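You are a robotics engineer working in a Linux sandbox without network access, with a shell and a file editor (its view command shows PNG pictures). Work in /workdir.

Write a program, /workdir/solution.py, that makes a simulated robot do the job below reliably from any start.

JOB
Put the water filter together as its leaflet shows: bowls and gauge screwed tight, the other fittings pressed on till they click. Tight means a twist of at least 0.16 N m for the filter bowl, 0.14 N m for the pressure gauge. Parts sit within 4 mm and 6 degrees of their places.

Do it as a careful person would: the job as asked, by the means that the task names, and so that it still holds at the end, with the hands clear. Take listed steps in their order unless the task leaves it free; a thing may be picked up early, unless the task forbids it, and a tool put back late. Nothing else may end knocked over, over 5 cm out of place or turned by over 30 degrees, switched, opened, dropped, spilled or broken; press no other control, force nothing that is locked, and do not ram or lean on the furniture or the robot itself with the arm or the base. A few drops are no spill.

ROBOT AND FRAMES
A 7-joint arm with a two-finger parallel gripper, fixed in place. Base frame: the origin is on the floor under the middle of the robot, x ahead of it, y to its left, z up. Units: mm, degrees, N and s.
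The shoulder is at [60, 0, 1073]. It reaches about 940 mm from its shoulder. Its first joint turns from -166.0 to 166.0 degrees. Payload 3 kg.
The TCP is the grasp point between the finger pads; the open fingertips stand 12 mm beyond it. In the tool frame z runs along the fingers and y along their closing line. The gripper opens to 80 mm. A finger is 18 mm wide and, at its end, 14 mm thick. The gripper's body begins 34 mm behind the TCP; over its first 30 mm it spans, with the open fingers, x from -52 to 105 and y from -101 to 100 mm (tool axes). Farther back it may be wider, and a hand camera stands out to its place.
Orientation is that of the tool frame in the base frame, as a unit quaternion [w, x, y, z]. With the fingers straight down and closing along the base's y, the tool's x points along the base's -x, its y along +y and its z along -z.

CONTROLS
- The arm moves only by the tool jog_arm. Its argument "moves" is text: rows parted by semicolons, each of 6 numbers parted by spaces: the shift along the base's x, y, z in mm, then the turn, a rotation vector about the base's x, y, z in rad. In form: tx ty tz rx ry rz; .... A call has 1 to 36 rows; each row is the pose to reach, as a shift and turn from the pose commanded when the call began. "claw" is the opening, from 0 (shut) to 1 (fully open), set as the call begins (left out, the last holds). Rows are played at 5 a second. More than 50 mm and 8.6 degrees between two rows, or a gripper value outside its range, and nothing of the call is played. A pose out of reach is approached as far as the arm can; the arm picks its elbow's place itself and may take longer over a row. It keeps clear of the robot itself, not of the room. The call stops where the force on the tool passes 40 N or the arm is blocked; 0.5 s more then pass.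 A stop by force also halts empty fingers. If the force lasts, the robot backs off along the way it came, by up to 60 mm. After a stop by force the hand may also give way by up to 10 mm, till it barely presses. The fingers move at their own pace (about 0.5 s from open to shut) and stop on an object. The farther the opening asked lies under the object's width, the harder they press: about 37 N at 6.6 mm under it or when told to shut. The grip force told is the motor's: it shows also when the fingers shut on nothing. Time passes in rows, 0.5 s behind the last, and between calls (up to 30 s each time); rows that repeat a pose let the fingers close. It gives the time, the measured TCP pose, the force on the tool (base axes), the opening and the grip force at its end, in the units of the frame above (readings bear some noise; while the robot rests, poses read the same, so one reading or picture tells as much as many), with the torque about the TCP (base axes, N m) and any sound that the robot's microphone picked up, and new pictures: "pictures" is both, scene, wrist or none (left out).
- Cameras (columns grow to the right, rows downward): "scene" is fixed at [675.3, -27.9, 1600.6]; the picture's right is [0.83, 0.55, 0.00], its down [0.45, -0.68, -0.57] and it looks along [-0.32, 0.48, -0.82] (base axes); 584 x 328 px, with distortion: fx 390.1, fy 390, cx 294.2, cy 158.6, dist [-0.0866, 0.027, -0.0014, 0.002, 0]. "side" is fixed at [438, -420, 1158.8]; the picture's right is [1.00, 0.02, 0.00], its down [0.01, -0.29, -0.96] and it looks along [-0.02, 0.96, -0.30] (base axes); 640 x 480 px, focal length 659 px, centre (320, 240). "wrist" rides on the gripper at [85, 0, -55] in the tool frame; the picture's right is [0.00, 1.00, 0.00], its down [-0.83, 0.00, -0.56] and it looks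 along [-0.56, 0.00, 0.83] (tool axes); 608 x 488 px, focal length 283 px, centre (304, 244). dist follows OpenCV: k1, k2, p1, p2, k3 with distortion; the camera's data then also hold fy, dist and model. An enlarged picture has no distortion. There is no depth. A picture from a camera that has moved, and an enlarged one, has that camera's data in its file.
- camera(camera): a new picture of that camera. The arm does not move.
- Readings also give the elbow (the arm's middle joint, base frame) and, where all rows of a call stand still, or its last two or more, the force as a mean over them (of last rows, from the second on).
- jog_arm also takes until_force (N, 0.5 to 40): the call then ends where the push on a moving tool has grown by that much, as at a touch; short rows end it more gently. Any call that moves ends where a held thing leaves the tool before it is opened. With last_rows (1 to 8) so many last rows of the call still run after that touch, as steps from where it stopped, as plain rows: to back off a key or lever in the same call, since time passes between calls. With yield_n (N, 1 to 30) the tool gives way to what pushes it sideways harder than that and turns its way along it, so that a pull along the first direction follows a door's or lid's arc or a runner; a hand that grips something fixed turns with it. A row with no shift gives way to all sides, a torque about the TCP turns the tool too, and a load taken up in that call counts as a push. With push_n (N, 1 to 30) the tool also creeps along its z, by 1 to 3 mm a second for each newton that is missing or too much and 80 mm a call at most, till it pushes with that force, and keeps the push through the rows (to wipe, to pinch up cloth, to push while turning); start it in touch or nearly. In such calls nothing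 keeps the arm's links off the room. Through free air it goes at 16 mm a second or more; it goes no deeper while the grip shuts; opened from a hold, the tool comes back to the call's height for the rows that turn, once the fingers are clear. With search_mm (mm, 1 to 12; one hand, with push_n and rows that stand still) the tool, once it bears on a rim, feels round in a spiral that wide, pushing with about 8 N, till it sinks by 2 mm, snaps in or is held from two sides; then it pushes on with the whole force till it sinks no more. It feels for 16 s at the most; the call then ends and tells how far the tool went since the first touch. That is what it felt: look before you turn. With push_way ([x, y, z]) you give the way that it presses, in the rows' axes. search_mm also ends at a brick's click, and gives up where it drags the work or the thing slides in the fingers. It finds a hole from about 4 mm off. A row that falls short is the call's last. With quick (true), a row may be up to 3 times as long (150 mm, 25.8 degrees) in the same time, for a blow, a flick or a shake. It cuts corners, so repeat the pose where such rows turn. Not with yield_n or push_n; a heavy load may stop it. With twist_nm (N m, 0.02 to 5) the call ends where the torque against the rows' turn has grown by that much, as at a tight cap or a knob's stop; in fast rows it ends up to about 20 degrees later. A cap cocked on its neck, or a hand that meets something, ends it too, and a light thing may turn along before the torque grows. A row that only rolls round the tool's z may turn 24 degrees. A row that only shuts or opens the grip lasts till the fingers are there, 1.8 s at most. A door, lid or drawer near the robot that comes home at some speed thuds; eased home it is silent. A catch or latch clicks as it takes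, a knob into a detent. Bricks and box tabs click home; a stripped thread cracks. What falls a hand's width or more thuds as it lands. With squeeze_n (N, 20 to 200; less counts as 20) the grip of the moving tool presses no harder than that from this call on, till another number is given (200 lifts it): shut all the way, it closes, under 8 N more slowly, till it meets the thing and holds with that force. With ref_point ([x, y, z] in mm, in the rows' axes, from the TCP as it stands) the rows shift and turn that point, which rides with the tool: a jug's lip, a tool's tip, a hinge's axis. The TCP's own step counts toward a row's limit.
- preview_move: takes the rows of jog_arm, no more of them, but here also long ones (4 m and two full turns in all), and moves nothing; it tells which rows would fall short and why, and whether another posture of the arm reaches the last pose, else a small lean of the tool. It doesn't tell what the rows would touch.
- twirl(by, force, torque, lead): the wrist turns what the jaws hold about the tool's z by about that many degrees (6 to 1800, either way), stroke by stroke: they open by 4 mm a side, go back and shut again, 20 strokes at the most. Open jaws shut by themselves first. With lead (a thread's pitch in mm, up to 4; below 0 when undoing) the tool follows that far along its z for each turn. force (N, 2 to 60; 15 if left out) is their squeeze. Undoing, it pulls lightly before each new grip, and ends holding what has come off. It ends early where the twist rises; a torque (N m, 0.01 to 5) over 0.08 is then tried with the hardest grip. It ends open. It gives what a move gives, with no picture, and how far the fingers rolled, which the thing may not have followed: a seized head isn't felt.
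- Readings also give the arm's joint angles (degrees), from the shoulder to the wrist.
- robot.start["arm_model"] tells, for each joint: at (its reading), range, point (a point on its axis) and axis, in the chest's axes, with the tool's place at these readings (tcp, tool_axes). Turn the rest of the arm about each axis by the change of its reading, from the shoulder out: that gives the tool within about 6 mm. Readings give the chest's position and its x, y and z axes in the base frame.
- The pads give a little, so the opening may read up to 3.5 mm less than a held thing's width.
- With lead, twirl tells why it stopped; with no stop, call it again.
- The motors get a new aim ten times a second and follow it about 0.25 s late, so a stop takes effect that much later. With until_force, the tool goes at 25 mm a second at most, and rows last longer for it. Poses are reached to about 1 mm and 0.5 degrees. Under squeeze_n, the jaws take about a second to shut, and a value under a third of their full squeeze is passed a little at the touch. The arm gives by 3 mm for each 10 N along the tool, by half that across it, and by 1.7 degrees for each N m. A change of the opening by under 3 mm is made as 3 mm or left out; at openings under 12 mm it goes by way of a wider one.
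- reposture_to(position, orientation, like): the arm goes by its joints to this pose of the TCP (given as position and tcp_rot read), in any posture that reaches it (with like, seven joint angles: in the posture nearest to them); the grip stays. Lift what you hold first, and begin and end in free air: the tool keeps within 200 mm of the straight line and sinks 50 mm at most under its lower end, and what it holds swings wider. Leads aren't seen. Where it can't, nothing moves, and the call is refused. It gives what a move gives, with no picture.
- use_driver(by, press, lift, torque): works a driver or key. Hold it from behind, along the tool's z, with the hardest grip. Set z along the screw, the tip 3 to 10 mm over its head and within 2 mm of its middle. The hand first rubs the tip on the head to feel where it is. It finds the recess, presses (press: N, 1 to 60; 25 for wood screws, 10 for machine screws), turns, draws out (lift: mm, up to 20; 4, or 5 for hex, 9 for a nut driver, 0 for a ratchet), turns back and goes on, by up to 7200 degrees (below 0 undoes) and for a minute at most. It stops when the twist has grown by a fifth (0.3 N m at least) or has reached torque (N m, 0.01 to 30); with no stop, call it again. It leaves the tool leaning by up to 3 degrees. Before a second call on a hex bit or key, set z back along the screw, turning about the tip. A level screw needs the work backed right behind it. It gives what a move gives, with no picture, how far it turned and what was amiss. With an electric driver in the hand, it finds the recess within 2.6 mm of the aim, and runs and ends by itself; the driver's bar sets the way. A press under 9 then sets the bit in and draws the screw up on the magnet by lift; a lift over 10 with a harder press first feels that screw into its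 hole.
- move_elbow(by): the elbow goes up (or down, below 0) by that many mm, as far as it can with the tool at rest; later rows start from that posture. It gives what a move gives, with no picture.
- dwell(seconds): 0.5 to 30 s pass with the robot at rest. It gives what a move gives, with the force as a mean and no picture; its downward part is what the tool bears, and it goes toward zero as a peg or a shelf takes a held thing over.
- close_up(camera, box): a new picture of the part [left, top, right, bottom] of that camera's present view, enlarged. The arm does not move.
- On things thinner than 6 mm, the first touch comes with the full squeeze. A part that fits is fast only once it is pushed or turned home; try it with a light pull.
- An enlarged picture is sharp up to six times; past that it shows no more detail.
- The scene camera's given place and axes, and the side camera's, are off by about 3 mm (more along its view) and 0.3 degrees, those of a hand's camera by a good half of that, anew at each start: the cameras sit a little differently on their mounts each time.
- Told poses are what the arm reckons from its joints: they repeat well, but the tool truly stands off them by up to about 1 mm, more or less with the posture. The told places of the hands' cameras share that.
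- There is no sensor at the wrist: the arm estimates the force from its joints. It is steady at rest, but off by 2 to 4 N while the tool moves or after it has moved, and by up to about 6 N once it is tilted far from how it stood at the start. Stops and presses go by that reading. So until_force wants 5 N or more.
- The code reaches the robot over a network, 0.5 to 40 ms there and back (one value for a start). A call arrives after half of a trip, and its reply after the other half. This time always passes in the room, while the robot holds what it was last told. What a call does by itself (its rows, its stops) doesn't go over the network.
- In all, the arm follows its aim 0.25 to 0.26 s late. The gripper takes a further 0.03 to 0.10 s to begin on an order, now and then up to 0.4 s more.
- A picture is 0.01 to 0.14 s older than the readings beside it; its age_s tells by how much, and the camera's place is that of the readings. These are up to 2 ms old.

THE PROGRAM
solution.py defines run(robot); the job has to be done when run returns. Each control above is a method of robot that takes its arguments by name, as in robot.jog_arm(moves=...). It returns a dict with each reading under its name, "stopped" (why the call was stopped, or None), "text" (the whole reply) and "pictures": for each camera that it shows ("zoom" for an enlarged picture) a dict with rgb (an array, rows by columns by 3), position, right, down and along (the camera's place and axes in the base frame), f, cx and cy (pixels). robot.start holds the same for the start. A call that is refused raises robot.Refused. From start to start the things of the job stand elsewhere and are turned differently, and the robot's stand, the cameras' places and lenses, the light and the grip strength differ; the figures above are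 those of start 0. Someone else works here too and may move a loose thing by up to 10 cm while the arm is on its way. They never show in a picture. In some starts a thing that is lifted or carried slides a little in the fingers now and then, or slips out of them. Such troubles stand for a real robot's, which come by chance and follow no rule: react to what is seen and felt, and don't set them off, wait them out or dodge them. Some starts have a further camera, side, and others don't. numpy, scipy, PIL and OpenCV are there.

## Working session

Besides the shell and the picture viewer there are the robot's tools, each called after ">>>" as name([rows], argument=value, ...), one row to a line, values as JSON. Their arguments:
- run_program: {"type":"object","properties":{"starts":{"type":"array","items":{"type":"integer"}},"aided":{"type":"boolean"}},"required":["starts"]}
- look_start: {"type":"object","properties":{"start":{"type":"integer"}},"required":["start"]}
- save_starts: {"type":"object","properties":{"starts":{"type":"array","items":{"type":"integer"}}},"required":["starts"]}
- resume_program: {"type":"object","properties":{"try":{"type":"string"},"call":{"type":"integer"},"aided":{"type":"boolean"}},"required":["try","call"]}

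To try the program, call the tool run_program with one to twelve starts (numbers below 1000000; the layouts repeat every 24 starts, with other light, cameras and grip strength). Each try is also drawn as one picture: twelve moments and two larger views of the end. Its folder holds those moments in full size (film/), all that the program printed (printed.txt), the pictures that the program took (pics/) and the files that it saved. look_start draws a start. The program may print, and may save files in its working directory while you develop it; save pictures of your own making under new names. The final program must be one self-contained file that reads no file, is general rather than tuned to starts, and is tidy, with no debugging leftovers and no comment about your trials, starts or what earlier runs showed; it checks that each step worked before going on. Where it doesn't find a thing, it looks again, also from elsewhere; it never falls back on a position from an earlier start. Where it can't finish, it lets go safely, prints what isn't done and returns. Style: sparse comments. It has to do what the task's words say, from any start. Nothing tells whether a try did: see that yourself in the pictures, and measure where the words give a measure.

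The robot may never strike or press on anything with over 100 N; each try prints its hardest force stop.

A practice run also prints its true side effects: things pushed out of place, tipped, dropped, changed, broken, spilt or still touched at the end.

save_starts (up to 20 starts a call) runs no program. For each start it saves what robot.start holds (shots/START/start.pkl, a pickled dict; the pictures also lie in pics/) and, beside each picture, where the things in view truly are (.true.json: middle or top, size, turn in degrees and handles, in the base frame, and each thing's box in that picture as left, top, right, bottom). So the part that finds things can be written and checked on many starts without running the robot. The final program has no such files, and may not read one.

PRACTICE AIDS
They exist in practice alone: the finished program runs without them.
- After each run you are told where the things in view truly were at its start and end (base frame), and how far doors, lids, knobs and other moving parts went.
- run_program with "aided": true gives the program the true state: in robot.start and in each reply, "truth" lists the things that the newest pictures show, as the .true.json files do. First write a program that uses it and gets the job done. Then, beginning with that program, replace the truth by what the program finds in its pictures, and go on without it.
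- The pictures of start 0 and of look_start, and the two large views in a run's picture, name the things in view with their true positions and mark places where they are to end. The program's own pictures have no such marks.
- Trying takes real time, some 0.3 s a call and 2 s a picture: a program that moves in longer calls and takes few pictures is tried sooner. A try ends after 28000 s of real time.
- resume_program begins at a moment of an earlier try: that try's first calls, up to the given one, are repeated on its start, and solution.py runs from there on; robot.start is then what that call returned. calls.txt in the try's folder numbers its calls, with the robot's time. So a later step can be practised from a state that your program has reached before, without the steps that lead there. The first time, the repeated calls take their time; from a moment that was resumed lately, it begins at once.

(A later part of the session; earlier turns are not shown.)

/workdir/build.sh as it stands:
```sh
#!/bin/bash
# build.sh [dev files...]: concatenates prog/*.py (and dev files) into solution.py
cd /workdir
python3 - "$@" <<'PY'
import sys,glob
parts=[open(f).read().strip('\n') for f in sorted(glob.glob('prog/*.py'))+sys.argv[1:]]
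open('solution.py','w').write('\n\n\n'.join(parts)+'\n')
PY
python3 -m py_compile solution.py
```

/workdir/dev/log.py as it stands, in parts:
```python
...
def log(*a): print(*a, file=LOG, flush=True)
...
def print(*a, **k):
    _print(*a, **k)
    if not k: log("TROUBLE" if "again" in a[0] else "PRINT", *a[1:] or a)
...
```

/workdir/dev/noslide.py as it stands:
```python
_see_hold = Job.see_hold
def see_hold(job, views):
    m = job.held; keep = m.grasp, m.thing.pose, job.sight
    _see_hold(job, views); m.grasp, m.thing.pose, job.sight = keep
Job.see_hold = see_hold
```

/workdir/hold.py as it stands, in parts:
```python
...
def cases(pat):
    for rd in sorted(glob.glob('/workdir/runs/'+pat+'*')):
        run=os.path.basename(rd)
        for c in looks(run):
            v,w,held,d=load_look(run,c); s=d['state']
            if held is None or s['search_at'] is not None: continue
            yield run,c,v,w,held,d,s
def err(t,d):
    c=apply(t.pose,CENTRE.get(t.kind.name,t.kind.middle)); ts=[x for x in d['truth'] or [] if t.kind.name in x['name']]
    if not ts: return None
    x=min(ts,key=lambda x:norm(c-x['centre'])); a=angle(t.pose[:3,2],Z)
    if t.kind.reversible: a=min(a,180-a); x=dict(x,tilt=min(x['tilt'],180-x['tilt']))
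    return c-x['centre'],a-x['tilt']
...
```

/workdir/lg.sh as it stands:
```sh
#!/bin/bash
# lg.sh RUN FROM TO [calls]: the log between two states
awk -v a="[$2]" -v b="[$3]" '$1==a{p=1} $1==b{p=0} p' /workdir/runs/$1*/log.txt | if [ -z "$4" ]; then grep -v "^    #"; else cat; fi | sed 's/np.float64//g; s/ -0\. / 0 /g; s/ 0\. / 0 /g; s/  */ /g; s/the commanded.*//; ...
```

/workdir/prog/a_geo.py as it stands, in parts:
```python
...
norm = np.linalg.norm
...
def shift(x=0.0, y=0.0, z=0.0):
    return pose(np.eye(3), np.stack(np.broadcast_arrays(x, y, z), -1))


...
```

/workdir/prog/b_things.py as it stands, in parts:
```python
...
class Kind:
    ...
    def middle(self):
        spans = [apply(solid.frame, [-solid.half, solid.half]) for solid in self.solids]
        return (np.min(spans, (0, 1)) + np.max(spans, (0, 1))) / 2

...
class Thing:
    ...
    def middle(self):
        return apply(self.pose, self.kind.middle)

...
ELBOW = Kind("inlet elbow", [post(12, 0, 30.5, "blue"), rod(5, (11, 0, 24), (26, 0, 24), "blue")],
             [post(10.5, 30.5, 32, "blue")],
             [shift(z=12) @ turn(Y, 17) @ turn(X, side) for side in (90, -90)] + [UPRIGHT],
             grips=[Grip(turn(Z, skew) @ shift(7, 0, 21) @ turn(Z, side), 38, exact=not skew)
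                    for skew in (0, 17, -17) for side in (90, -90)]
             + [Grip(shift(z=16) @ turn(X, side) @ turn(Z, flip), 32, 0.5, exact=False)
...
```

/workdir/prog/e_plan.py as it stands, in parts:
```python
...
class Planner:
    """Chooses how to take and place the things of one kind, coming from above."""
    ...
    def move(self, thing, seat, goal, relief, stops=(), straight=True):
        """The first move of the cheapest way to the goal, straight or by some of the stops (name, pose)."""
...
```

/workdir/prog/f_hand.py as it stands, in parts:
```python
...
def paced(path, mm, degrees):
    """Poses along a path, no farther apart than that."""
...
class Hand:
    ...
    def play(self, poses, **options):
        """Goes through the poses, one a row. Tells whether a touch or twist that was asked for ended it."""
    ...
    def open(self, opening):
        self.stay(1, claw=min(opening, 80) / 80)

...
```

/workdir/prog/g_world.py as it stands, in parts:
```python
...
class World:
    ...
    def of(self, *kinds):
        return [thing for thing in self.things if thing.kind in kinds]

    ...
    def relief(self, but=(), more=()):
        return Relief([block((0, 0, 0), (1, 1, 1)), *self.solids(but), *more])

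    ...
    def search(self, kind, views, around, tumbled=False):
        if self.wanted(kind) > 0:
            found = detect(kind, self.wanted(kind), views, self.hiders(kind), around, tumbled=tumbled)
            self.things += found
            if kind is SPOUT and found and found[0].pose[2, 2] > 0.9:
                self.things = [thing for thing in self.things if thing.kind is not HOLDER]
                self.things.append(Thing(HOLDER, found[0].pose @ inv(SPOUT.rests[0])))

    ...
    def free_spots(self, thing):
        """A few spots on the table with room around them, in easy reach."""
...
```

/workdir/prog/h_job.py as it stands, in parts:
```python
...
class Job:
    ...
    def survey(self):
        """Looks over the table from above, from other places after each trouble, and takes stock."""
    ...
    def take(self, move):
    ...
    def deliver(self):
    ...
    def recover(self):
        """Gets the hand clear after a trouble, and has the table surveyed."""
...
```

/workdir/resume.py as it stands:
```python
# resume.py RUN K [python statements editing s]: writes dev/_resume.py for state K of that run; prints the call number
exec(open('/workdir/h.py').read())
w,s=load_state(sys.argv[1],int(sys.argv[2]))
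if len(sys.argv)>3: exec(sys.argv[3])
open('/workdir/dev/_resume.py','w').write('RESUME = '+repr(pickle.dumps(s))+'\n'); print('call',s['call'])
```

>>> run_program(starts=[50,63,67,68,70], aided=true)

```text
start 50: the program ran to its end; ended at 1181 s after 517 calls; force stops 0; side effects: none; picture: runs/028_start50/film.png
truly, at the start (base frame, mm): filter base middle [548.0, -382.0, 770.0], turned 59.0 degrees; cartridge seal middle [605.0, -26.0, 736.0], turned -141.0 degrees; sediment cartridge middle [658.0, -196.0, 777.0], turned -176.0 degrees; cartridge seal middle [767.0, -277.0, 736.0], turned 43.0 degrees; carbon cartridge middle [612.0, -111.0, 777.0], turned 124.0 degrees; cartridge seal middle [699.0, -249.0, 736.0], turned 41.0 degrees; ceramic cartridge middle [699.0, -75.0, 777.0], turned -167.0 degrees; filter bowl middle [456.0, -600.0, 758.0], turned 73.0 degrees; filter bowl middle [319.0, -480.0, 758.0], turned 27.0 degrees; filter bowl middle [385.0, -363.0, 758.0], turned -98.0 degrees; inlet elbow middle [785.0, -168.0, 740.0], turned -26.0 degrees; pressure gauge middle [525.0, -33.0, 744.0], turned -124.0 degrees; drain cap middle [347.0, -137.0, 740.0], turned 37.0 degrees; tap knob middle [444.0, -164.0, 742.0], turned 159.0 degrees; filter spout middle [275.0, -312.0, 815.0], turned -135.0 degrees; spout holder middle [278.0, -309.0, 743.0], turned -135.0 degrees
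truly, at the end (base frame, mm): filter base middle [547.0, -402.0, 770.0], turned -131.0 degrees; cartridge seal middle [511.0, -482.0, 784.0], turned -152.0 degrees; sediment cartridge middle [622.0, -355.0, 837.0], turned -173.0 degrees; cartridge seal middle [567.0, -419.0, 784.0], turned 111.0 degrees; carbon cartridge middle [566.0, -419.0, 837.0], turned 8.0 degrees; cartridge seal middle [622.0, -354.0, 784.0], turned 44.0 degrees; ceramic cartridge middle [512.0, -482.0, 837.0], turned -103.0 degrees; filter bowl middle [622.0, -354.0, 828.0], turned 20.0 degrees; filter bowl middle [567.0, -419.0, 828.0], turned -100.0 degrees; filter bowl middle [511.0, -483.0, 828.0], turned 171.0 degrees; inlet elbow middle [587.0, -290.0, 778.0], turned -131.0 degrees; pressure gauge middle [549.0, -335.0, 776.0], turned 91.0 degrees; drain cap middle [515.0, -374.0, 772.0], turned -139.0 degrees; tap knob middle [481.0, -414.0, 774.0], turned 28.0 degrees; filter spout middle [427.0, -475.0, 836.0], turned -133.0 degrees; spout holder middle [279.0, -310.0, 743.0], turned -136.0 degrees
Looking again: the seal wasn't caught
The filter is put together.

start 63: the program ran to its end; ended at 1426 s after 571 calls; force stops 1, the hardest at 40 N; side effects: none; picture: runs/028_start63/film.png
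truly, at the start (base frame, mm): filter base middle [537.0, 581.0, 770.0], turned 117.0 degrees; cartridge seal middle [349.0, 802.0, 736.0], turned -69.0 degrees; sediment cartridge middle [368.0, 717.0, 777.0], turned 100.0 degrees; cartridge seal middle [265.0, 549.0, 736.0], turned 100.0 degrees; carbon cartridge middle [454.0, 792.0, 777.0], turned 67.0 degrees; cartridge seal middle [257.0, 624.0, 736.0], turned 157.0 degrees; ceramic cartridge middle [183.0, 650.0, 777.0], turned -27.0 degrees; filter bowl middle [764.0, 489.0, 758.0], turned -177.0 degrees; filter bowl middle [651.0, 397.0, 796.0], turned 64.0 degrees; filter bowl middle [596.0, 313.0, 796.0], turned 41.0 degrees; inlet elbow middle [357.0, 386.0, 740.0], turned 127.0 degrees; pressure gauge middle [411.0, 459.0, 744.0], turned 43.0 degrees; drain cap middle [350.0, 468.0, 740.0], turned 155.0 degrees; tap knob middle [533.0, 227.0, 742.0], turned -172.0 degrees; filter spout middle [454.0, 338.0, 815.0], turned -26.0 degrees; jar lid middle [173.0, 754.0, 738.0], turned 45.0 degrees
truly, at the end (base frame, mm): filter base middle [461.0, 532.0, 770.0], turned -32.0 degrees; cartridge seal middle [547.0, 509.0, 784.0], turned -133.0 degrees; sediment cartridge middle [403.0, 599.0, 837.0], turned 157.0 degrees; cartridge seal middle [475.0, 554.0, 784.0], turned -69.0 degrees; carbon cartridge middle [476.0, 554.0, 837.0], turned -176.0 degrees; cartridge seal middle [403.0, 599.0, 784.0], turned -130.0 degrees; ceramic cartridge middle [547.0, 509.0, 837.0], turned 165.0 degrees; filter bowl middle [547.0, 509.0, 828.0], turned -32.0 degrees; filter bowl middle [475.0, 554.0, 828.0], turned -73.0 degrees; filter bowl middle [403.0, 599.0, 828.0], turned 54.0 degrees; inlet elbow middle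 [174.0, 103.0, 56.0], turned 169.0 degrees; pressure gauge middle [395.0, 524.0, 776.0], turned 26.0 degrees; drain cap middle [439.0, 497.0, 772.0], turned 168.0 degrees; tap knob middle [483.0, 469.0, 774.0], turned 50.0 degrees; filter spout middle [454.0, 338.0, 815.0], turned -26.0 degrees; spout holder middle [451.0, 339.0, 743.0], turned -26.0 degrees
Looking again: stopped in row 5: the held thing left the tool; the commanded pose is now the measured one
Looking again: not to be seen: inlet elbow
Looking again: not to be seen: inlet elbow
Looking again: no way to fit the inlet elbow
Looking again: no way to fit the inlet elbow
Looking again: no way to fit the inlet elbow
Looking again: no way to fit the inlet elbow
Looking again: the inlet elbow wasn't caught
Looking again: the inlet elbow wasn't caught
Looking again: stopped in row 1: the force on the tool passed its limit at 40 N (the readings are from after the stop); the commanded pose is now the measured one
Looking again: the inlet elbow wasn't caught
Not done: inlet elbow, spout

start 67: the program ran to its end; ended at 1138 s after 502 calls; force stops 0; side effects: none; picture: runs/028_start67/film.png
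truly, at the start (base frame, mm): filter base middle [389.0, 608.0, 770.0], turned -45.0 degrees; cartridge seal middle [140.0, 706.0, 736.0], turned 44.0 degrees; sediment cartridge middle [397.0, 791.0, 777.0], turned 20.0 degrees; cartridge seal middle [166.0, 758.0, 736.0], turned 76.0 degrees; carbon cartridge middle [240.0, 769.0, 777.0], turned -61.0 degrees; cartridge seal middle [167.0, 648.0, 736.0], turned 159.0 degrees; ceramic cartridge middle [52.0, 669.0, 777.0], turned -58.0 degrees; filter bowl middle [594.0, 520.0, 758.0], turned -37.0 degrees; filter bowl middle [510.0, 670.0, 758.0], turned 104.0 degrees; filter bowl middle [478.0, 399.0, 796.0], turned 23.0 degrees; inlet elbow middle [325.0, 467.0, 740.0], turned 163.0 degrees; pressure gauge middle [285.0, 515.0, 744.0], turned 49.0 degrees; drain cap middle [223.0, 447.0, 740.0], turned 179.0 degrees; tap knob middle [251.0, 562.0, 742.0], turned 117.0 degrees; filter spout middle [388.0, 311.0, 815.0], turned -36.0 degrees
truly, at the end (base frame, mm): filter base middle [395.0, 608.0, 770.0], turned -48.0 degrees; cartridge seal middle [414.0, 625.0, 784.0], turned -34.0 degrees; sediment cartridge middle [358.0, 688.0, 837.0], turned -78.0 degrees; cartridge seal middle [358.0, 688.0, 784.0], turned 44.0 degrees; carbon cartridge middle [414.0, 625.0, 837.0], turned 162.0 degrees; cartridge seal middle [471.0, 562.0, 784.0], turned -83.0 degrees; ceramic cartridge middle [471.0, 562.0, 837.0], turned -58.0 degrees; filter bowl middle [471.0, 562.0, 828.0], turned -22.0 degrees; filter bowl middle [357.0, 688.0, 828.0], turned -74.0 degrees; filter bowl middle [414.0, 625.0, 828.0], turned 110.0 degrees; inlet elbow middle [290.0, 662.0, 778.0], turned -49.0 degrees; pressure gauge middle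 [329.0, 618.0, 776.0], turned -14.0 degrees; drain cap middle [364.0, 580.0, 772.0], turned 12.0 degrees; tap knob middle [398.0, 541.0, 774.0], turned 97.0 degrees; filter spout middle [452.0, 480.0, 836.0], turned -49.0 degrees; spout holder middle [385.0, 312.0, 743.0], turned -35.0 degrees
The filter is put together.

start 68: the program ran to its end; ended at 1230 s after 546 calls; force stops 0; side effects: none; picture: runs/028_start68/film.png
truly, at the start (base frame, mm): filter base middle [460.0, 608.0, 770.0], turned -45.0 degrees; cartridge seal middle [200.0, 522.0, 736.0], turned -62.0 degrees; sediment cartridge middle [148.0, 648.0, 777.0], turned 31.0 degrees; cartridge seal middle [362.0, 748.0, 736.0], turned 95.0 degrees; carbon cartridge middle [335.0, 821.0, 777.0], turned 111.0 degrees; cartridge seal middle [199.0, 703.0, 736.0], turned 107.0 degrees; ceramic cartridge middle [283.0, 707.0, 777.0], turned -47.0 degrees; filter bowl middle [604.0, 663.0, 758.0], turned -69.0 degrees; filter bowl middle [638.0, 465.0, 758.0], turned 125.0 degrees; filter bowl middle [516.0, 383.0, 758.0], turned -46.0 degrees; inlet elbow middle [425.0, 803.0, 740.0], turned -20.0 degrees; pressure gauge middle [284.0, 516.0, 744.0], turned -30.0 degrees; drain cap middle [344.0, 548.0, 740.0], turned -136.0 degrees; tap knob middle [367.0, 471.0, 742.0], turned 100.0 degrees; filter spout middle [427.0, 342.0, 815.0], turned -59.0 degrees; spout holder middle [425.0, 345.0, 743.0], turned -59.0 degrees
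truly, at the end (base frame, mm): filter base middle [440.0, 587.0, 770.0], turned -75.0 degrees; cartridge seal middle [443.0, 676.0, 784.0], turned 163.0 degrees; sediment cartridge middle [444.0, 675.0, 837.0], turned -14.0 degrees; cartridge seal middle [487.0, 512.0, 784.0], turned -69.0 degrees; carbon cartridge middle [465.0, 594.0, 837.0], turned -129.0 degrees; cartridge seal middle [465.0, 593.0, 784.0], turned -133.0 degrees; ceramic cartridge middle [487.0, 512.0, 837.0], turned -2.0 degrees; filter bowl middle [465.0, 594.0, 828.0], turned -74.0 degrees; filter bowl middle [487.0, 512.0, 828.0], turned -37.0 degrees; filter bowl middle [443.0, 676.0, 828.0], turned 121.0 degrees; inlet elbow middle [371.0, 683.0, 778.0], turned -75.0 degrees; pressure gauge middle [386.0, 627.0, 776.0], turned -89.0 degrees; drain cap middle [400.0, 576.0, 772.0], turned -137.0 degrees; tap knob middle [413.0, 526.0, 774.0], turned 100.0 degrees; filter spout middle [434.0, 447.0, 836.0], turned -75.0 degrees; spout holder middle [425.0, 345.0, 743.0], turned -59.0 degrees
The filter is put together.

start 70: the program ran to its end; ended at 1310 s after 566 calls; force stops 0; side effects: none; picture: runs/028_start70/film.png
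truly, at the start (base frame, mm): filter base middle [489.0, 558.0, 770.0], turned -40.0 degrees; cartridge seal middle [229.0, 586.0, 736.0], turned -64.0 degrees; sediment cartridge middle [104.0, 656.0, 777.0], turned -98.0 degrees; cartridge seal middle [437.0, 420.0, 736.0], turned -22.0 degrees; carbon cartridge middle [417.0, 783.0, 777.0], turned 120.0 degrees; cartridge seal middle [298.0, 555.0, 736.0], turned -73.0 degrees; ceramic cartridge middle [519.0, 718.0, 777.0], turned 21.0 degrees; filter bowl middle [704.0, 458.0, 758.0], turned -1.0 degrees; filter bowl middle [617.0, 636.0, 758.0], turned 116.0 degrees; filter bowl middle [583.0, 330.0, 758.0], turned 144.0 degrees; inlet elbow middle [307.0, 636.0, 740.0], turned 81.0 degrees; pressure gauge middle [273.0, 753.0, 744.0], turned 130.0 degrees; drain cap middle [433.0, 349.0, 740.0], turned -99.0 degrees; tap knob middle [358.0, 460.0, 742.0], turned -40.0 degrees; filter spout middle [503.0, 270.0, 815.0], turned -35.0 degrees
truly, at the end (base frame, mm): filter base middle [470.0, 528.0, 770.0], turned -40.0 degrees; cartridge seal middle [487.0, 548.0, 784.0], turned 63.0 degrees; sediment cartridge middle [421.0, 602.0, 837.0], turned -93.0 degrees; cartridge seal middle [422.0, 602.0, 784.0], turned -92.0 degrees; carbon cartridge middle [487.0, 549.0, 837.0], turned 52.0 degrees; cartridge seal middle [552.0, 495.0, 784.0], turned -133.0 degrees; ceramic cartridge middle [552.0, 495.0, 837.0], turned -99.0 degrees; filter bowl middle [422.0, 602.0, 828.0], turned -93.0 degrees; filter bowl middle [487.0, 548.0, 828.0], turned 40.0 degrees; filter bowl middle [553.0, 494.0, 828.0], turned -33.0 degrees; inlet elbow middle [358.0, 567.0, 778.0], turned -40.0 degrees; pressure gauge middle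 [404.0, 529.0, 776.0], turned 59.0 degrees; drain cap middle [444.0, 496.0, 772.0], turned -1.0 degrees; tap knob middle [484.0, 463.0, 774.0], turned -65.0 degrees; filter spout middle [546.0, 410.0, 836.0], turned -41.0 degrees; spout holder middle [500.0, 271.0, 743.0], turned -35.0 degrees
The filter is put together.
```

```bash
cd /workdir && grep -n "TROUBLE\|^take inlet\|^deliver inlet" runs/028_start63/log.txt | cut -c1-150; awk '/^take inlet/{p=1} p' runs/028_start63/log.txt | sed 's/np.float64//g; s/  */ /g' | cut -c1-150 | head -52; ./lg.sh 028_start50 0 12 | grep -B8 -A8 TROUBLE
```

```text
615:take inlet elbow at [356.7 384.5 740. ] -> table cost 14.0 lean 2,2 grip 7
625:deliver inlet elbow table
627:TROUBLE stopped in row 5: the held thing left the tool; the commanded pose is now the measured one
643:TROUBLE not to be seen: inlet elbow
659:TROUBLE not to be seen: inlet elbow
677:TROUBLE no way to fit the inlet elbow
695:TROUBLE no way to fit the inlet elbow
713:TROUBLE no way to fit the inlet elbow
731:TROUBLE no way to fit the inlet elbow
749:take inlet elbow at [341.  557.9 766.9] -> table cost 12.8 lean 22,22 grip 5
757:TROUBLE the inlet elbow wasn't caught
778:take inlet elbow at [341.5 557.4 766.9] -> table cost 17.5 lean 22,22 grip 5
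786:TROUBLE the inlet elbow wasn't caught
807:take inlet elbow at [343.2 556.1 766.9] -> table cost 21.5 lean 22,22 grip 5
815:TROUBLE stopped in row 1: the force on the tool passed its limit at 40 N (the readings are from after the stop); the commanded pose is now the mea
833:take inlet elbow at [344.3 553.8 766.9] -> table cost 25.1 lean 22,22 grip 5
841:TROUBLE the inlet elbow wasn't caught
take inlet elbow at [356.7 384.5 740. ] -> table cost 14.0 lean 2,2 grip 7
 #422 t977.1 n1 {'claw': 0.53} p[477.4, 472.0, 840.6] F[-0.7, -0.2, -2.1] Tz0.13 w42.7 q3 -7.9 
 #423 t981.0 n16 {} p[353.1, 389.7, 827.6] F[-0.8, -0.7, 0.0] Tz0.07 w42.7 q3 13.4 
 #424 t982.5 n5 {'until_force': 10} p[353.1, 390.0, 805.3] F[-0.1, 0.3, -0.3] Tz0.2 w42.7 q3 10.6 
 #425 t983.4 n2 {'pictures': 'wrist'} p[353.1, 389.9, 805.4] F[0.1, 0.1, -0.4] Tz0.19 w42.7 q3 10.6 
 follow inlet elbow True score 0.91 share 0.66 moved [-0.1 1.4 0. ] 1.1 err [-0.3 -0.5 -0. ] tilt 90.0/91 yaw -55.2/127.0
 #426 t986.6 n13 {'until_force': 8} p[353.0, 391.1, 744.9] F[-1.1, -1.5, -0.4] Tz0.12 w42.7 q3 7.6 
 #427 t988.2 n4 {'claw': 0, 'squeeze_n': 200} p[352.9, 391.1, 744.9] F[-0.9, -1.6, -0.4] Tz0.14 w32.2 q3 7.6 
 #428 t989.1 n2 {'pictures': 'wrist'} p[352.9, 391.1, 744.9] F[-0.9, -1.7, -0.4] Tz0.13 w32.2 q3 7.6 
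[48] call 428 cpu 111
deliver inlet elbow table
 #429 t990.5 n24 {} p[352.7, 390.9, 862.9] F[-1.3, -0.9, -1.4] Tz0.17 w0.0 q3 14.4 stopped in row 5: the held thing left the tool; the commanded pose 
TROUBLE stopped in row 5: the held thing left the tool; the commanded pose is now the measured one
[49] call 429 cpu 111
 #430 t991.6 n3 {} p[352.8, 390.9, 862.9] F[-1.7, -0.8, -1.1] Tz0.15 w0.0 q3 14.4 heard: thud
 #431 t992.5 n1 {'claw': 0.12} p[352.7, 390.9, 862.8] F[-1.7, -0.7, -1.1] Tz0.17 w10.1 q3 14.4 
 #432 t993.6 n3 {} p[353.0, 390.7, 912.9] F[-1.8, -0.7, -2.3] Tz0.26 w10.1 q3 15.7 
[50] call 432 cpu 111
survey
 #433 t998.4 n21 {} p[321.0, 366.2, 1096.8] F[0.1, -0.3, -0.8] Tz0.29 w10.1 q3 6.3 
 #434 t999.3 n2 {'pictures': 'wrist'} p[321.1, 366.4, 1096.7] F[-0.5, -0.8, -0.9] Tz0.26 w10.1 q3 6.3 
 follow filter base True score 0.74 share 0.51 moved [ 0.2 -0.9 -0. ] 0.0 err [ 0.6 -0.1 0. ] tilt 0.0/0 yaw -32.9/-33.0
 #435 t1002.3 n9 {} p[210.8, 582.1, 1100.8] F[-1.0, -0.2, -0.6] Tz0.31 w10.1 q3 17.0 
 #436 t1003.2 n2 {'pictures': 'wrist'} p[211.0, 581.8, 1100.9] F[-1.4, -0.3, -0.4] Tz0.3 w10.1 q3 16.9 
 #437 t1007.0 n12 {} p[530.9, 352.0, 1098.1] F[-1.3, 0.0, -0.4] Tz0.13 w10.1 q3 -0.8 
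 #438 t1008.6 n2 {'pictures': 'wrist'} p[531.0, 352.0, 1098.3] F[-1.3, 0.0, -0.4] Tz0.15 w10.1 q3 -0.8 
 #439 t1010.6 n7 {} p[341.5, 410.8, 1098.9] F[0.5, -0.7, -1.4] Tz0.39 w10.1 q3 6.1 
 #440 t1011.5 n2 {'pictures': 'wrist'} p[341.9, 411.0, 1099.0] F[0.2, -0.8, -1.3] Tz0.36 w10.1 q3 5.9 
TROUBLE not to be seen: inlet elbow
[51] call 440 cpu 116
 #441 t1016.6 n3 {} p[341.9, 411.0, 1099.1] F[0.3, -0.7, -1.3] Tz0.37 w10.1 q3 5.9 
 #442 t1017.5 n1 {'claw': 0.25} p[341.9, 410.9, 1099.1] F[0.2, -0.7, -1.3] Tz0.37 w19.9 q3 5.9 
[52] call 442 cpu 116
survey
 #443 t1018.5 n2 {} p[353.7, 425.1, 1098.8] F[0.0, -0.6, 0.0] Tz0.49 w19.9 q3 6.1 
 #444 t1019.4 n2 {'pictures': 'wrist'} p[353.6, 424.9, 1098.6] F[0.1, -0.6, -0.1] Tz0.5 w19.9 q3 6.2 
 follow filter base True score 0.69 share 0.51 moved [ 0.2 -0.2 -0. ] 0.0 err [ 0.7 -0.5 0. ] tilt 0.0/0 yaw -32.8/-33.0
 #445 t1022.0 n8 {} p[191.1, 588.3, 1098.8] F[-0.1, -0.5, -1.0] Tz0.32 w19.9 q3 17.5 
 #446 t1022.9 n2 {'pictures': 'wrist'} p[191.1, 588.4, 1098.4] F[-0.1, -0.9, -1.0] Tz0.37 w19.9 q3 17.5 
 #447 t1025.8 n12 {} p[525.4, 364.7, 1097.8] F[-1.1, 0.0, -1.5] Tz0.16 w19.9 q3 -0.7 
 #448 t1026.8 n2 {'pictures': 'wrist'} p[525.2, 365.2, 1097.9] F[-0.9, -0.2, -1.5] Tz0.18 w19.9 q3 -0.6 
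 #449 t1028.8 n7 {} p[329.4, 387.2, 1100.0] F[0.2, -0.4, -0.5] Tz0.32 w19.9 q3 5.4 
 #450 t1029.7 n2 {'pictures': 'wrist'} p[330.0, 387.2, 1100.0] F[-0.2, -0.9, -0.9] Tz0.29 w19.9 q3 5.2 
 fit seat inlet elbow score 0.18>0.50 share 1.74 by [ 0.5 0.4 -13.9] [ 0.1 0.2 109.2] err [172.1 445.8 708.1] tilt 0.2/91 yaw -103.6/169.0
TROUBLE not to be seen: inlet elbow
[53] call 450 cpu 194
 #451 t1060.8 n3 {} p[330.0, 387.2, 1100.0] F[-0.1, -0.9, -1.0] Tz0.3 w19.9 q3 5.2 
 #452 t1061.7 n1 {'claw': 0.37} p[330.0, 387.2, 1100.0] F[-0.6, -1.3, -0.2] Tz0.31 w30.0 q3 4.8 
[54] call 452 cpu 194
survey
 #453 t1063.8 n7 {} p[435.7, 519.4, 1101.8] F[-1.3, -0.8, -0.9] Tz0.4 w30.0 q3 5.9 
 #454 t1064.7 n2 {'pictures': 'wrist'} p[435.8, 519.4, 1101.5] F[-1.3, -0.6, -0.7] Tz0.4 w30.0 q3 5.8 
 in hand: err [-0.1 0.3 -0.4] tilt 0.2/0 yaw -100.7/44.0
 follow filter base True score 0.85 share 0.65 moved [-1.1 -0.5 0 ] 0.0 err [-1.7 0.2 0 ] tilt 0.0/0 yaw -130.9/-131.0
[6] call 47 cpu 73
 follow filter base True score 0.87 share 0.64 moved [-0.6 0.1 0 ] 0.2 err [-1.3 0.3 0 ] tilt 0.0/0 yaw -130.7/-131.0
 fit seat seal score 0.80>0.81 share 0.56 by [-0. 0.6 -1.3] [ 0 0 0.] err [-0.7 -0.6 -1.3] tilt 0.0/0 yaw -130.7/44.0
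[7] call 48 cpu 73
take seal at [ 766.2 -275.9 736. ] -> seat cost 0.5 lean 0,0 grip 0
 follow seal True score 0.91 share 1.00 moved [-1. -1.1 0 ] 0.0 err [-1.8 0 0 ] tilt 0.0/0 yaw -0.0/43.0
TROUBLE the seal wasn't caught
[8] call 54 cpu 74
[9] call 57 cpu 74
survey
 follow filter base True score 0.75 share 0.98 moved [0.8 0.3 0 ] 0.1 err [-0.5 0.6 0 ] tilt 0.0/0 yaw -130.7/-131.0
 refind seal True doubts 1 moved [65.1 76.8 0 ] 0.0 err [ 0.4 1.7 0 ] tilt 0.0/0 yaw -0.0/46.0
 missing [] leaflets 2
[10] call 66 cpu 78
take seal at [ 830.4 -200.3 736. ] -> seat cost 0.8 lean 7,7 grip 1
```

View /workdir/runs/028_start63/film.png

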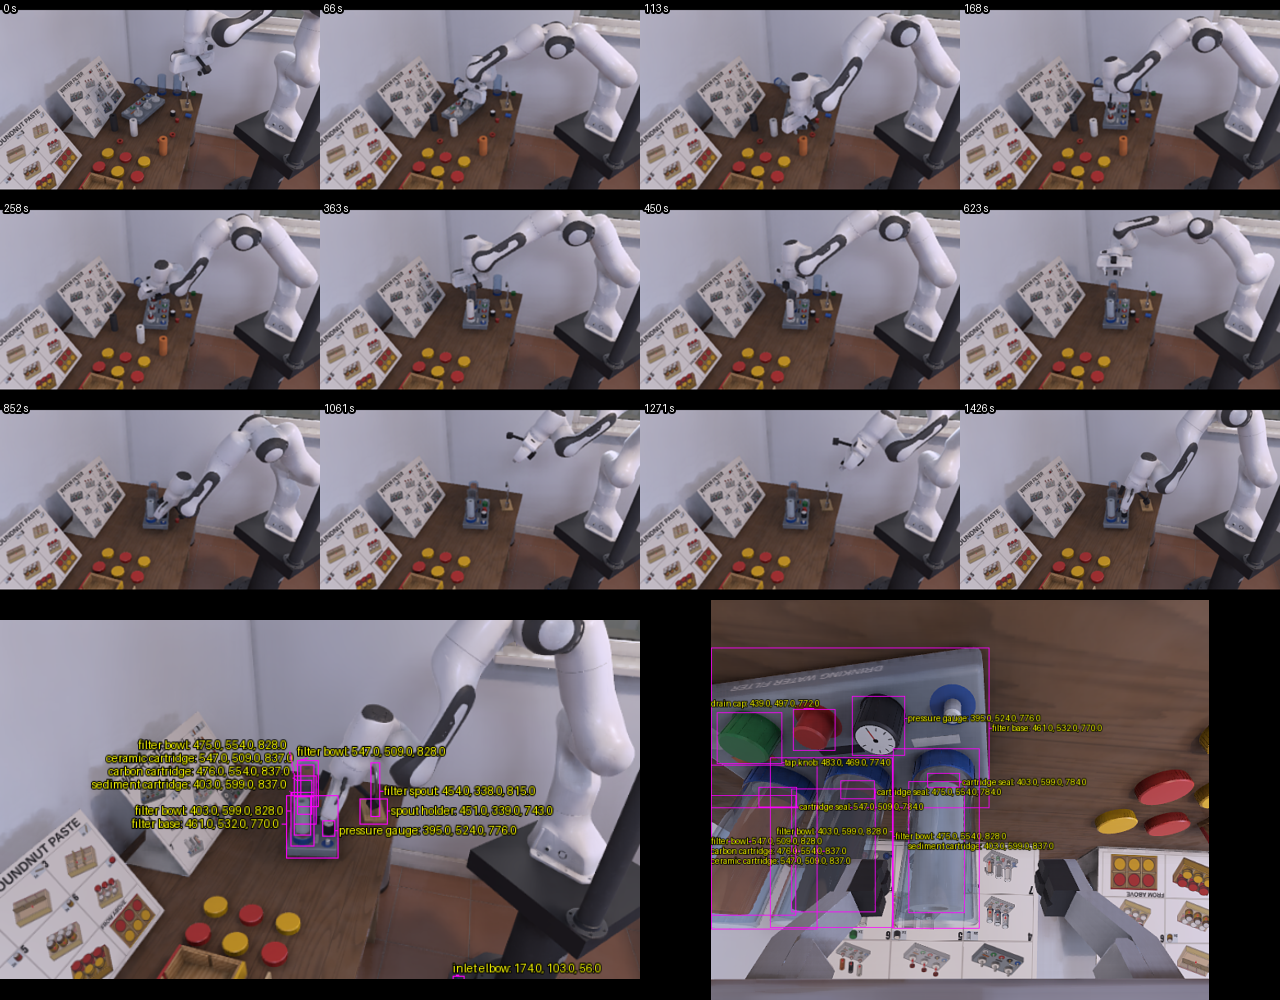

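```bash
cd /workdir && cat > sl.py <<'EOF'
import glob,re,sys,collections
rows=[]; 
for f in sorted(sum((glob.glob(f'/workdir/runs/{p}*/log.txt') for p in sys.argv[1:]),[])):
    run=f.split('/')[-2]; cur=None
    for l in open(f):
        if l.startswith('take '):
            m=re.match(r'take (.*) at \[(.*)\] -> (\w+) cost (\S+) lean (\S+) grip (\d+)',l); cur=dict(run=run,name=m[1],goal=m[3],lean=m[5],g=m[6],slip='',w=None,car=False); rows.append(cur)
        elif cur and "'claw': 0, " in l and cur['w'] is None: cur['w']=re.search(r' w(\S+)',l)[1]; cur['z0']=float(re.search(r'p\[[^,]*,[^,]*, ([^\]]*)\]',l)[1])
        elif cur and l.startswith('deliver'): cur['car']=True
        elif cur and l.startswith('    #') and 'left the tool' in l: cur['slip']='SLIP row '+re.search(r'row (\d+)',l)[1]+' dz %.0f'%(float(re.search(r'p\[[^,]*,[^,]*, ([^\]]*)\]',l)[1])-cur['z0'])+' w'+re.search(r' w(\S+)',l)[1]
rows=[r for r in rows if r['car']]
c=collections.Counter((r['name'],r['goal']) for r in rows); s=collections.Counter((r['name'],r['goal']) for r in rows if r['slip'])
print({k:f'{s[k]}/{v}' for k,v in sorted(c.items())})
for r in rows:
    if r['slip'] or (r['name']=='inlet elbow' and r['goal']=='table'): print(r['run'],r['name'],r['goal'],'g',r['g'],'lean',r['lean'],'w',r['w'],r['slip'])
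EOF
python3 sl.py 022 028
```

```text
{('carbon cartridge', 'seat'): '0/15', ('carbon cartridge', 'table'): '0/3', ('ceramic cartridge', 'seat'): '0/15', ('drain cap', 'seat'): '0/12', ('drain cap', 'table'): '0/1', ('filter base', 'table'): '0/4', ('filter bowl', 'seat'): '0/41', ('filter bowl', 'table'): '2/31', ('inlet elbow', 'seat'): '0/10', ('inlet elbow', 'table'): '5/22', ('pressure gauge', 'seat'): '1/13', ('seal', 'seat'): '1/46', ('sediment cartridge', 'seat'): '1/16', ('sediment cartridge', 'table'): '0/1', ('spout', 'seat'): '0/9', ('tap knob', 'seat'): '0/11', ('tap knob', 'table'): '1/1'}
022_start49 inlet elbow table g 6 lean 2,2 w 32.3 
022_start49 inlet elbow table g 5 lean 30,45 w 36.5 SLIP row 7 dz 45 w0.0
022_start49 inlet elbow table g 2 lean 30,45 w 36.7 
022_start51 inlet elbow table g 5 lean 22,52 w 36.5 
022_start52 inlet elbow table g 6 lean 2,2 w 32.0 
022_start52 inlet elbow table g 5 lean 30,45 w 37.0 
022_start54 pressure gauge seat g 0 lean 15,14 w 30.0 SLIP row 8 dz 132 w0.0
022_start55 seal seat g 0 lean 0,0 w 26.6 SLIP row 4 dz 40 w14.4
022_start55 tap knob table g 0 lean 7,7 w 29.5 SLIP row 10 dz 144 w0.0
022_start55 inlet elbow table g 7 lean 2,2 w 32.5 
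022_start55 inlet elbow table g 5 lean 30,45 w 36.9 
022_start56 filter bowl table g 3 lean 0,0 w 55.7 SLIP row 4 dz 103 w0.0
022_start56 inlet elbow table g 4 lean 0,0 w 37.0 
022_start56 inlet elbow table g 5 lean 30,45 w 36.7 SLIP row 5 dz 44 w0.0
022_start57 filter bowl table g 1 lean 7,82 w 55.6 SLIP row 4 dz 101 w0.0
022_start58 inlet elbow table g 5 lean 30,45 w 36.6 
022_start59 inlet elbow table g 7 lean 5,5 w 32.0 
022_start60 sediment cartridge seat g 0 lean 0,0 w 38.4 SLIP row 18 dz 64 w0.0
022_start60 inlet elbow table g 6 lean 9,9 w 31.9 SLIP row 15 dz 41 w0.0
022_start60 inlet elbow table g 3 lean 44,30 w 36.7 SLIP row 5 dz 44 w0.0
022_start60 inlet elbow table g 5 lean 22,52 w 36.5 
028_start50 inlet elbow table g 5 lean 30,45 w 36.9 
028_start63 inlet elbow table g 7 lean 2,2 w 32.2 SLIP row 5 dz 118 w0.0
028_start67 inlet elbow table g 4 lean 0,0 w 36.4 
028_start67 inlet elbow table g 5 lean 30,45 w 36.4 
028_start68 inlet elbow table g 4 lean 37,30 w 36.6 
028_start70 inlet elbow table g 4 lean 0,0 w 36.9 
028_start70 inlet elbow table g 5 lean 30,45 w 36.9 
```

```bash
cd /workdir && grep -B1 "^take inlet" runs/028_start67/log.txt | cut -c1-120; cat > dev/elbowloop.py <<'EOF'
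def run(robot):
    job = Job(robot); w = job.world; slips = 0
    elbow = w.of(ELBOW)[0]; spots = w.free_spots(elbow)[:1]; spots.append(spots[0] + [40, 0])
    for n in range(18):
        try:
            if job.upset: job.recover(); job.survey()
            elbow = w.of(ELBOW)[0]
            want = ((4, 5), (6, 7), (2, 3))[n % 3]
            for k, g in enumerate(ELBOW.grips): g.exact = k in want
            goal = shift(*(spots[n % 2] - elbow.middle[:2])) @ elbow.pose
            m = Planner(w.arm, ELBOW).move(elbow, None, goal, w.relief([elbow]))
            if m.cost == np.inf: continue
            job.take(m); job.hand.play(paced([job.hand.aim, shift(z=120) @ job.hand.aim], 30, 7)); job.deliver(); job.search_at = None; elbow.doubts = 0
        except Trouble as t:
            print("Looking again:", t); job.upset = True
EOF
python3 resume.py 028_start67 $(grep -B1 "^take inlet" runs/028_start67/log.txt | head -1 | tr -d '[]' | cut -d' ' -f1) && ./build.sh dev/log.py dev/noslide.py dev/_resume.py dev/elbowloop.py
```

```text
[47] call 427 cpu 107
take inlet elbow at [323.9 466.2 740. ] -> table cost 12.5 lean 0,0 grip 4
--
[50] call 447 cpu 115
take inlet elbow at [121.7 655.5 740. ] -> table cost 9.5 lean 30,45 grip 5
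--
[53] call 466 cpu 122
take inlet elbow at [170.7 588.9 746. ] -> seat cost 2.6 lean 22,22 grip 1
call 427
```

>>> resume_program(try="028_start67", call=427, aided=true)

```text
start 67: the program ran to its end; ended at 1233 s after 148 calls; force stops 0; side effects: none; picture: runs/029_start67/film.png
truly, at the start (base frame, mm): filter base middle [389.0, 608.0, 770.0], turned -45.0 degrees; cartridge seal middle [140.0, 706.0, 736.0], turned 44.0 degrees; sediment cartridge middle [397.0, 791.0, 777.0], turned 20.0 degrees; cartridge seal middle [166.0, 758.0, 736.0], turned 76.0 degrees; carbon cartridge middle [240.0, 769.0, 777.0], turned -61.0 degrees; cartridge seal middle [167.0, 648.0, 736.0], turned 159.0 degrees; ceramic cartridge middle [52.0, 669.0, 777.0], turned -58.0 degrees; filter bowl middle [594.0, 520.0, 758.0], turned -37.0 degrees; filter bowl middle [510.0, 670.0, 758.0], turned 104.0 degrees; filter bowl middle [478.0, 399.0, 796.0], turned 23.0 degrees; inlet elbow middle [325.0, 467.0, 740.0], turned 163.0 degrees; pressure gauge middle [285.0, 515.0, 744.0], turned 49.0 degrees; drain cap middle [223.0, 447.0, 740.0], turned 179.0 degrees; tap knob middle [251.0, 562.0, 742.0], turned 117.0 degrees; filter spout middle [388.0, 311.0, 815.0], turned -36.0 degrees
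truly, at the end (base frame, mm): filter base middle [395.0, 608.0, 770.0], turned -48.0 degrees; cartridge seal middle [414.0, 625.0, 784.0], turned -34.0 degrees; sediment cartridge middle [358.0, 688.0, 837.0], turned -78.0 degrees; cartridge seal middle [357.0, 688.0, 784.0], turned 44.0 degrees; carbon cartridge middle [414.0, 625.0, 837.0], turned 162.0 degrees; cartridge seal middle [470.0, 562.0, 784.0], turned -83.0 degrees; ceramic cartridge middle [470.0, 562.0, 837.0], turned -58.0 degrees; filter bowl middle [471.0, 562.0, 828.0], turned -22.0 degrees; filter bowl middle [357.0, 688.0, 828.0], turned -74.0 degrees; filter bowl middle [414.0, 625.0, 828.0], turned 110.0 degrees; inlet elbow middle [125.0, 656.0, 740.0], turned 163.0 degrees; pressure gauge middle [329.0, 618.0, 776.0], turned -14.0 degrees; drain cap middle [363.0, 580.0, 772.0], turned 12.0 degrees; tap knob middle [398.0, 541.0, 774.0], turned 97.0 degrees; filter spout middle [388.0, 311.0, 815.0], turned -36.0 degrees; jar lid middle [66.0, 789.0, 738.0], turned 45.0 degrees
```

```bash
cd /workdir && python3 sl.py 029 | cut -c1-100 | awk '{print $6,$8,$10,$11}' | tr '\n' ';'; echo; grep -h "in hand" runs/028*/log.txt | grep SLID | cut -c1-150; grep -h "fit hand" runs/028*/log.txt | awk '{for(i=1;i<=NF;i++) if($i=="score"){split($(i+1),a,">"); d=a[2]-a[1]; h[int(d*20+1)-1]++}} END{for(k in h) print k/20,h[k]}' | sort -n | tr '\n' ';'
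```

```text
   ;4 0,0 37.1 ;7 2,2 32.0 ;5 7,7 36.7 ;7 2,2 32.0 ;4 0,0 37.1 ;7 2,2 32.0 ;5 7,7 36.4 ;7 2,2 32.0 ;4 0,0 36.4 ;7 2,2 32.0 ;5 7,7 36.4 ;7 2,2 32.0 ;
  in hand: SLID [ 1.3 -1.5  1.1] turned [-0.9  8.3  0.7] err [-1.2  1.3 -0.4] tilt 8.5/9 yaw -132.1/-132.0
  in hand: SLID [ 1.3 -1.1  1.2] turned [-1.   8.3  0.7] err [-0.5  0.7  0.3] tilt 8.4/9 yaw -132.0/-132.0
  in hand: SLID [-0.7 -0.8 -0. ] turned [-0.1  0.7 -0. ] err [ 0.7  1.6 -0.4] tilt 1.1/1 yaw 123.5/-104.0
  in hand: SLID [-1.9 -0.4  6. ] turned [ 0.1 18.3  0. ] err [ 3.7 -1.7 -5.9] tilt 19.1/1 yaw -25.9/28.0
  in hand: SLID [-4.  -0.6  7.7] turned [ 0.2 -2.7  0. ] err [ 3.3 -2.  -3.1] tilt 2.8/0 yaw -31.9/-68.0
  in hand: SLID [ 0.7 -1.4 -0. ] turned [-0.2 -0.6 -0. ] err [-0.7 -1.1  0. ] tilt 0.7/0 yaw 0.4/-95.0
  in hand: SLID [-0.4  0.5  2.1] turned [-0.1 -9.1 -0.1] err [-0.1 -0.5 -1.7] tilt 9.2/0 yaw 178.1/-132.0
  in hand: SLID [-0.1  1.3  0.2] turned [ 0.  -0.8 -0. ] err [-0.2 -1.   0.2] tilt 0.9/0 yaw 177.5/-176.0
  in hand: SLID [-2.3 -1.   6.8] turned [ 0.3 17.3 -0.2] err [ 4.   1.7 -5.9] tilt 17.5/0 yaw 42.4/50.0
  in hand: SLID [-2.7 -1.1  2.2] turned [-0.1 -0.3 -0. ] err [0.1 4.2 0.3] tilt 22.0/23 yaw 28.9/-151.0
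  in hand: SLID [-1.  -0.3  5.2] turned [ 0.1 17.1 -0.1] err [ 4.   0.1 -4.6] tilt 17.0/0 yaw 0.1/100.0
  in hand: SLID [-0.1 -1.   0.2] turned [-0.9  2.4  1. ] err [ 0.8 -0.6 -0.2] tilt 2.4/0 yaw 104.6/-75.0
  in hand: SLID [-4.8  0.1  3.4] turned [ 0.1 -4.  -0. ] err [-3.2  3.  -4.3] tilt 4.1/0 yaw 140.2/-92.0
  in hand: SLID [-2.2  1.5 -1.5] turned [ 0.3  2.5 -2.3] err [ 4.8 -0.7  1.3] tilt 87.5/87 yaw -27.6/-68.0
  in hand: SLID [-3.3  0.1  1.9] turned [-0.2 -2.   0.1] err [ 1.6  3.5 -0.1] tilt 2.1/0 yaw 65.0/-1.0
-0.05 11;0 55;0.05 23;0.1 12;0.15 12;0.2 7;0.25 2;0.3 1;0.35 2;0.4 2;0.55 1;
```

```bash
cd /workdir && for d in runs/028*; do awk -v r=$(basename $d) '/^    #/{c=$1} /fit hand/{f=$0} /in hand/{ if($0~/SLID/) print r,c,f,$0}' $d/log.txt; done | sed 's/  */ /g; s/ by \[.*in hand://; s/fit hand//' | cut -c1-170; echo; cat > tmp/x.py <<'EOF'
exec(open('/workdir/hold.py').read().split("if __name__")[0])
last=None
for run,c,v,w,held,d,s in cases('028'):
    e=err(held,d)
    if e and (norm(e[0])>2.5 or abs(e[1])>2): print(run,c,held.kind.name,s['held'][2],e[0],'%.1f'%e[1])
EOF
python3 tmp/x.py
```

```text
028_start50 #20  filter base score 0.26>0.68 share 0.55 SLID [ 1.3 -1.5 1.1] turned [-0.9 8.3 0.7] err [-1.2 1.3 -0.4] tilt 8.5/9 yaw -132.1/-132.0
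028_start50 #22  filter base score 0.27>0.65 share 0.55 SLID [ 1.3 -1.1 1.2] turned [-1. 8.3 0.7] err [-0.5 0.7 0.3] tilt 8.4/9 yaw -132.0/-132.0
028_start50 #124  ceramic cartridge score 0.62>0.87 share 0.80 SLID [-0.7 -0.8 -0. ] turned [-0.1 0.7 -0. ] err [ 0.7 1.6 -0.4] tilt 1.1/1 yaw 123.5/-104.0
028_start50 #454  tap knob score 0.46>0.80 share 0.33 SLID [-1.9 -0.4 6. ] turned [ 0.1 18.3 0. ] err [ 3.7 -1.7 -5.9] tilt 19.1/1 yaw -25.9/28.0
028_start63 #52  seal score 0.23>0.80 share 0.61 SLID [-4. -0.6 7.7] turned [ 0.2 -2.7 0. ] err [ 3.3 -2. -3.1] tilt 2.8/0 yaw -31.9/-68.0
028_start63 #65  sediment cartridge score 0.70>0.94 share 0.82 SLID [ 0.7 -1.4 -0. ] turned [-0.2 -0.6 -0. ] err [-0.7 -1.1 0. ] tilt 0.7/0 yaw 0.4/-95.0
028_start63 #85  seal score 0.37>0.78 share 0.57 SLID [-0.4 0.5 2.1] turned [-0.1 -9.1 -0.1] err [-0.1 -0.5 -1.7] tilt 9.2/0 yaw 178.1/-132.0
028_start63 #122  carbon cartridge score 0.56>0.77 share 0.72 SLID [-0.1 1.3 0.2] turned [ 0. -0.8 -0. ] err [-0.2 -1. 0.2] tilt 0.9/0 yaw 177.5/-176.0
028_start63 #411  tap knob score 0.44>0.68 share 0.33 SLID [-2.3 -1. 6.8] turned [ 0.3 17.3 -0.2] err [ 4. 1.7 -5.9] tilt 17.5/0 yaw 42.4/50.0
028_start68 #111  inlet elbow score 0.52>0.76 share 0.57 SLID [-2.7 -1.1 2.2] turned [-0.1 -0.3 -0. ] err [0.1 4.2 0.3] tilt 22.0/23 yaw 28.9/-151.0
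028_start68 #496  tap knob score 0.48>0.76 share 0.34 SLID [-1. -0.3 5.2] turned [ 0.1 17.1 -0.1] err [ 4. 0.1 -4.6] tilt 17.0/0 yaw 0.1/100.0
028_start68 #517  inlet elbow score 0.67>0.91 share 0.49 SLID [-0.1 -1. 0.2] turned [-0.9 2.4 1. ] err [ 0.8 -0.6 -0.2] tilt 2.4/0 yaw 104.6/-75.0
028_start70 #43  seal score 0.37>0.76 share 0.63 SLID [-4.8 0.1 3.4] turned [ 0.1 -4. -0. ] err [-3.2 3. -4.3] tilt 4.1/0 yaw 140.2/-92.0
028_start70 #189  filter bowl score 0.34>0.56 share 0.54 SLID [-2.2 1.5 -1.5] turned [ 0.3 2.5 -2.3] err [ 4.8 -0.7 1.3] tilt 87.5/87 yaw -27.6/-68.0
028_start70 #465  drain cap score 0.58>0.79 share 0.26 SLID [-3.3 0.1 1.9] turned [-0.2 -2. 0.1] err [ 1.6 3.5 -0.1] tilt 2.1/0 yaw 65.0/-1.0

028_start50 20 filter base table [-1.1 -0.9  0.1] -8.8
028_start50 22 filter base table [-0.7 -1.2  0.9] -8.9
028_start63 52 seal seat [0.2 0.6 4.6] 0.1
028_start67 238 filter bowl seat [-2.5  2.6 -1. ] -1.9
028_start67 240 filter bowl seat [ 2.8 -1.6 -1.4] -1.7
028_start67 242 filter bowl seat [ 2.8 -1.6 -1.3] -1.6
028_start70 189 filter bowl table [ 2.  -0.8  0.1] 3.0
028_start70 262 filter bowl table [-0.8  0.1  4.7] -3.9
028_start70 264 filter bowl table [-1.   1.   4.8] -3.9
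028_start70 281 filter bowl seat [-1.3  2.4  0.5] -0.0
028_start70 283 filter bowl seat [1.4 2.8 1.6] -2.9
028_start70 285 filter bowl seat [1.3 1.9 1.2] -1.9
```

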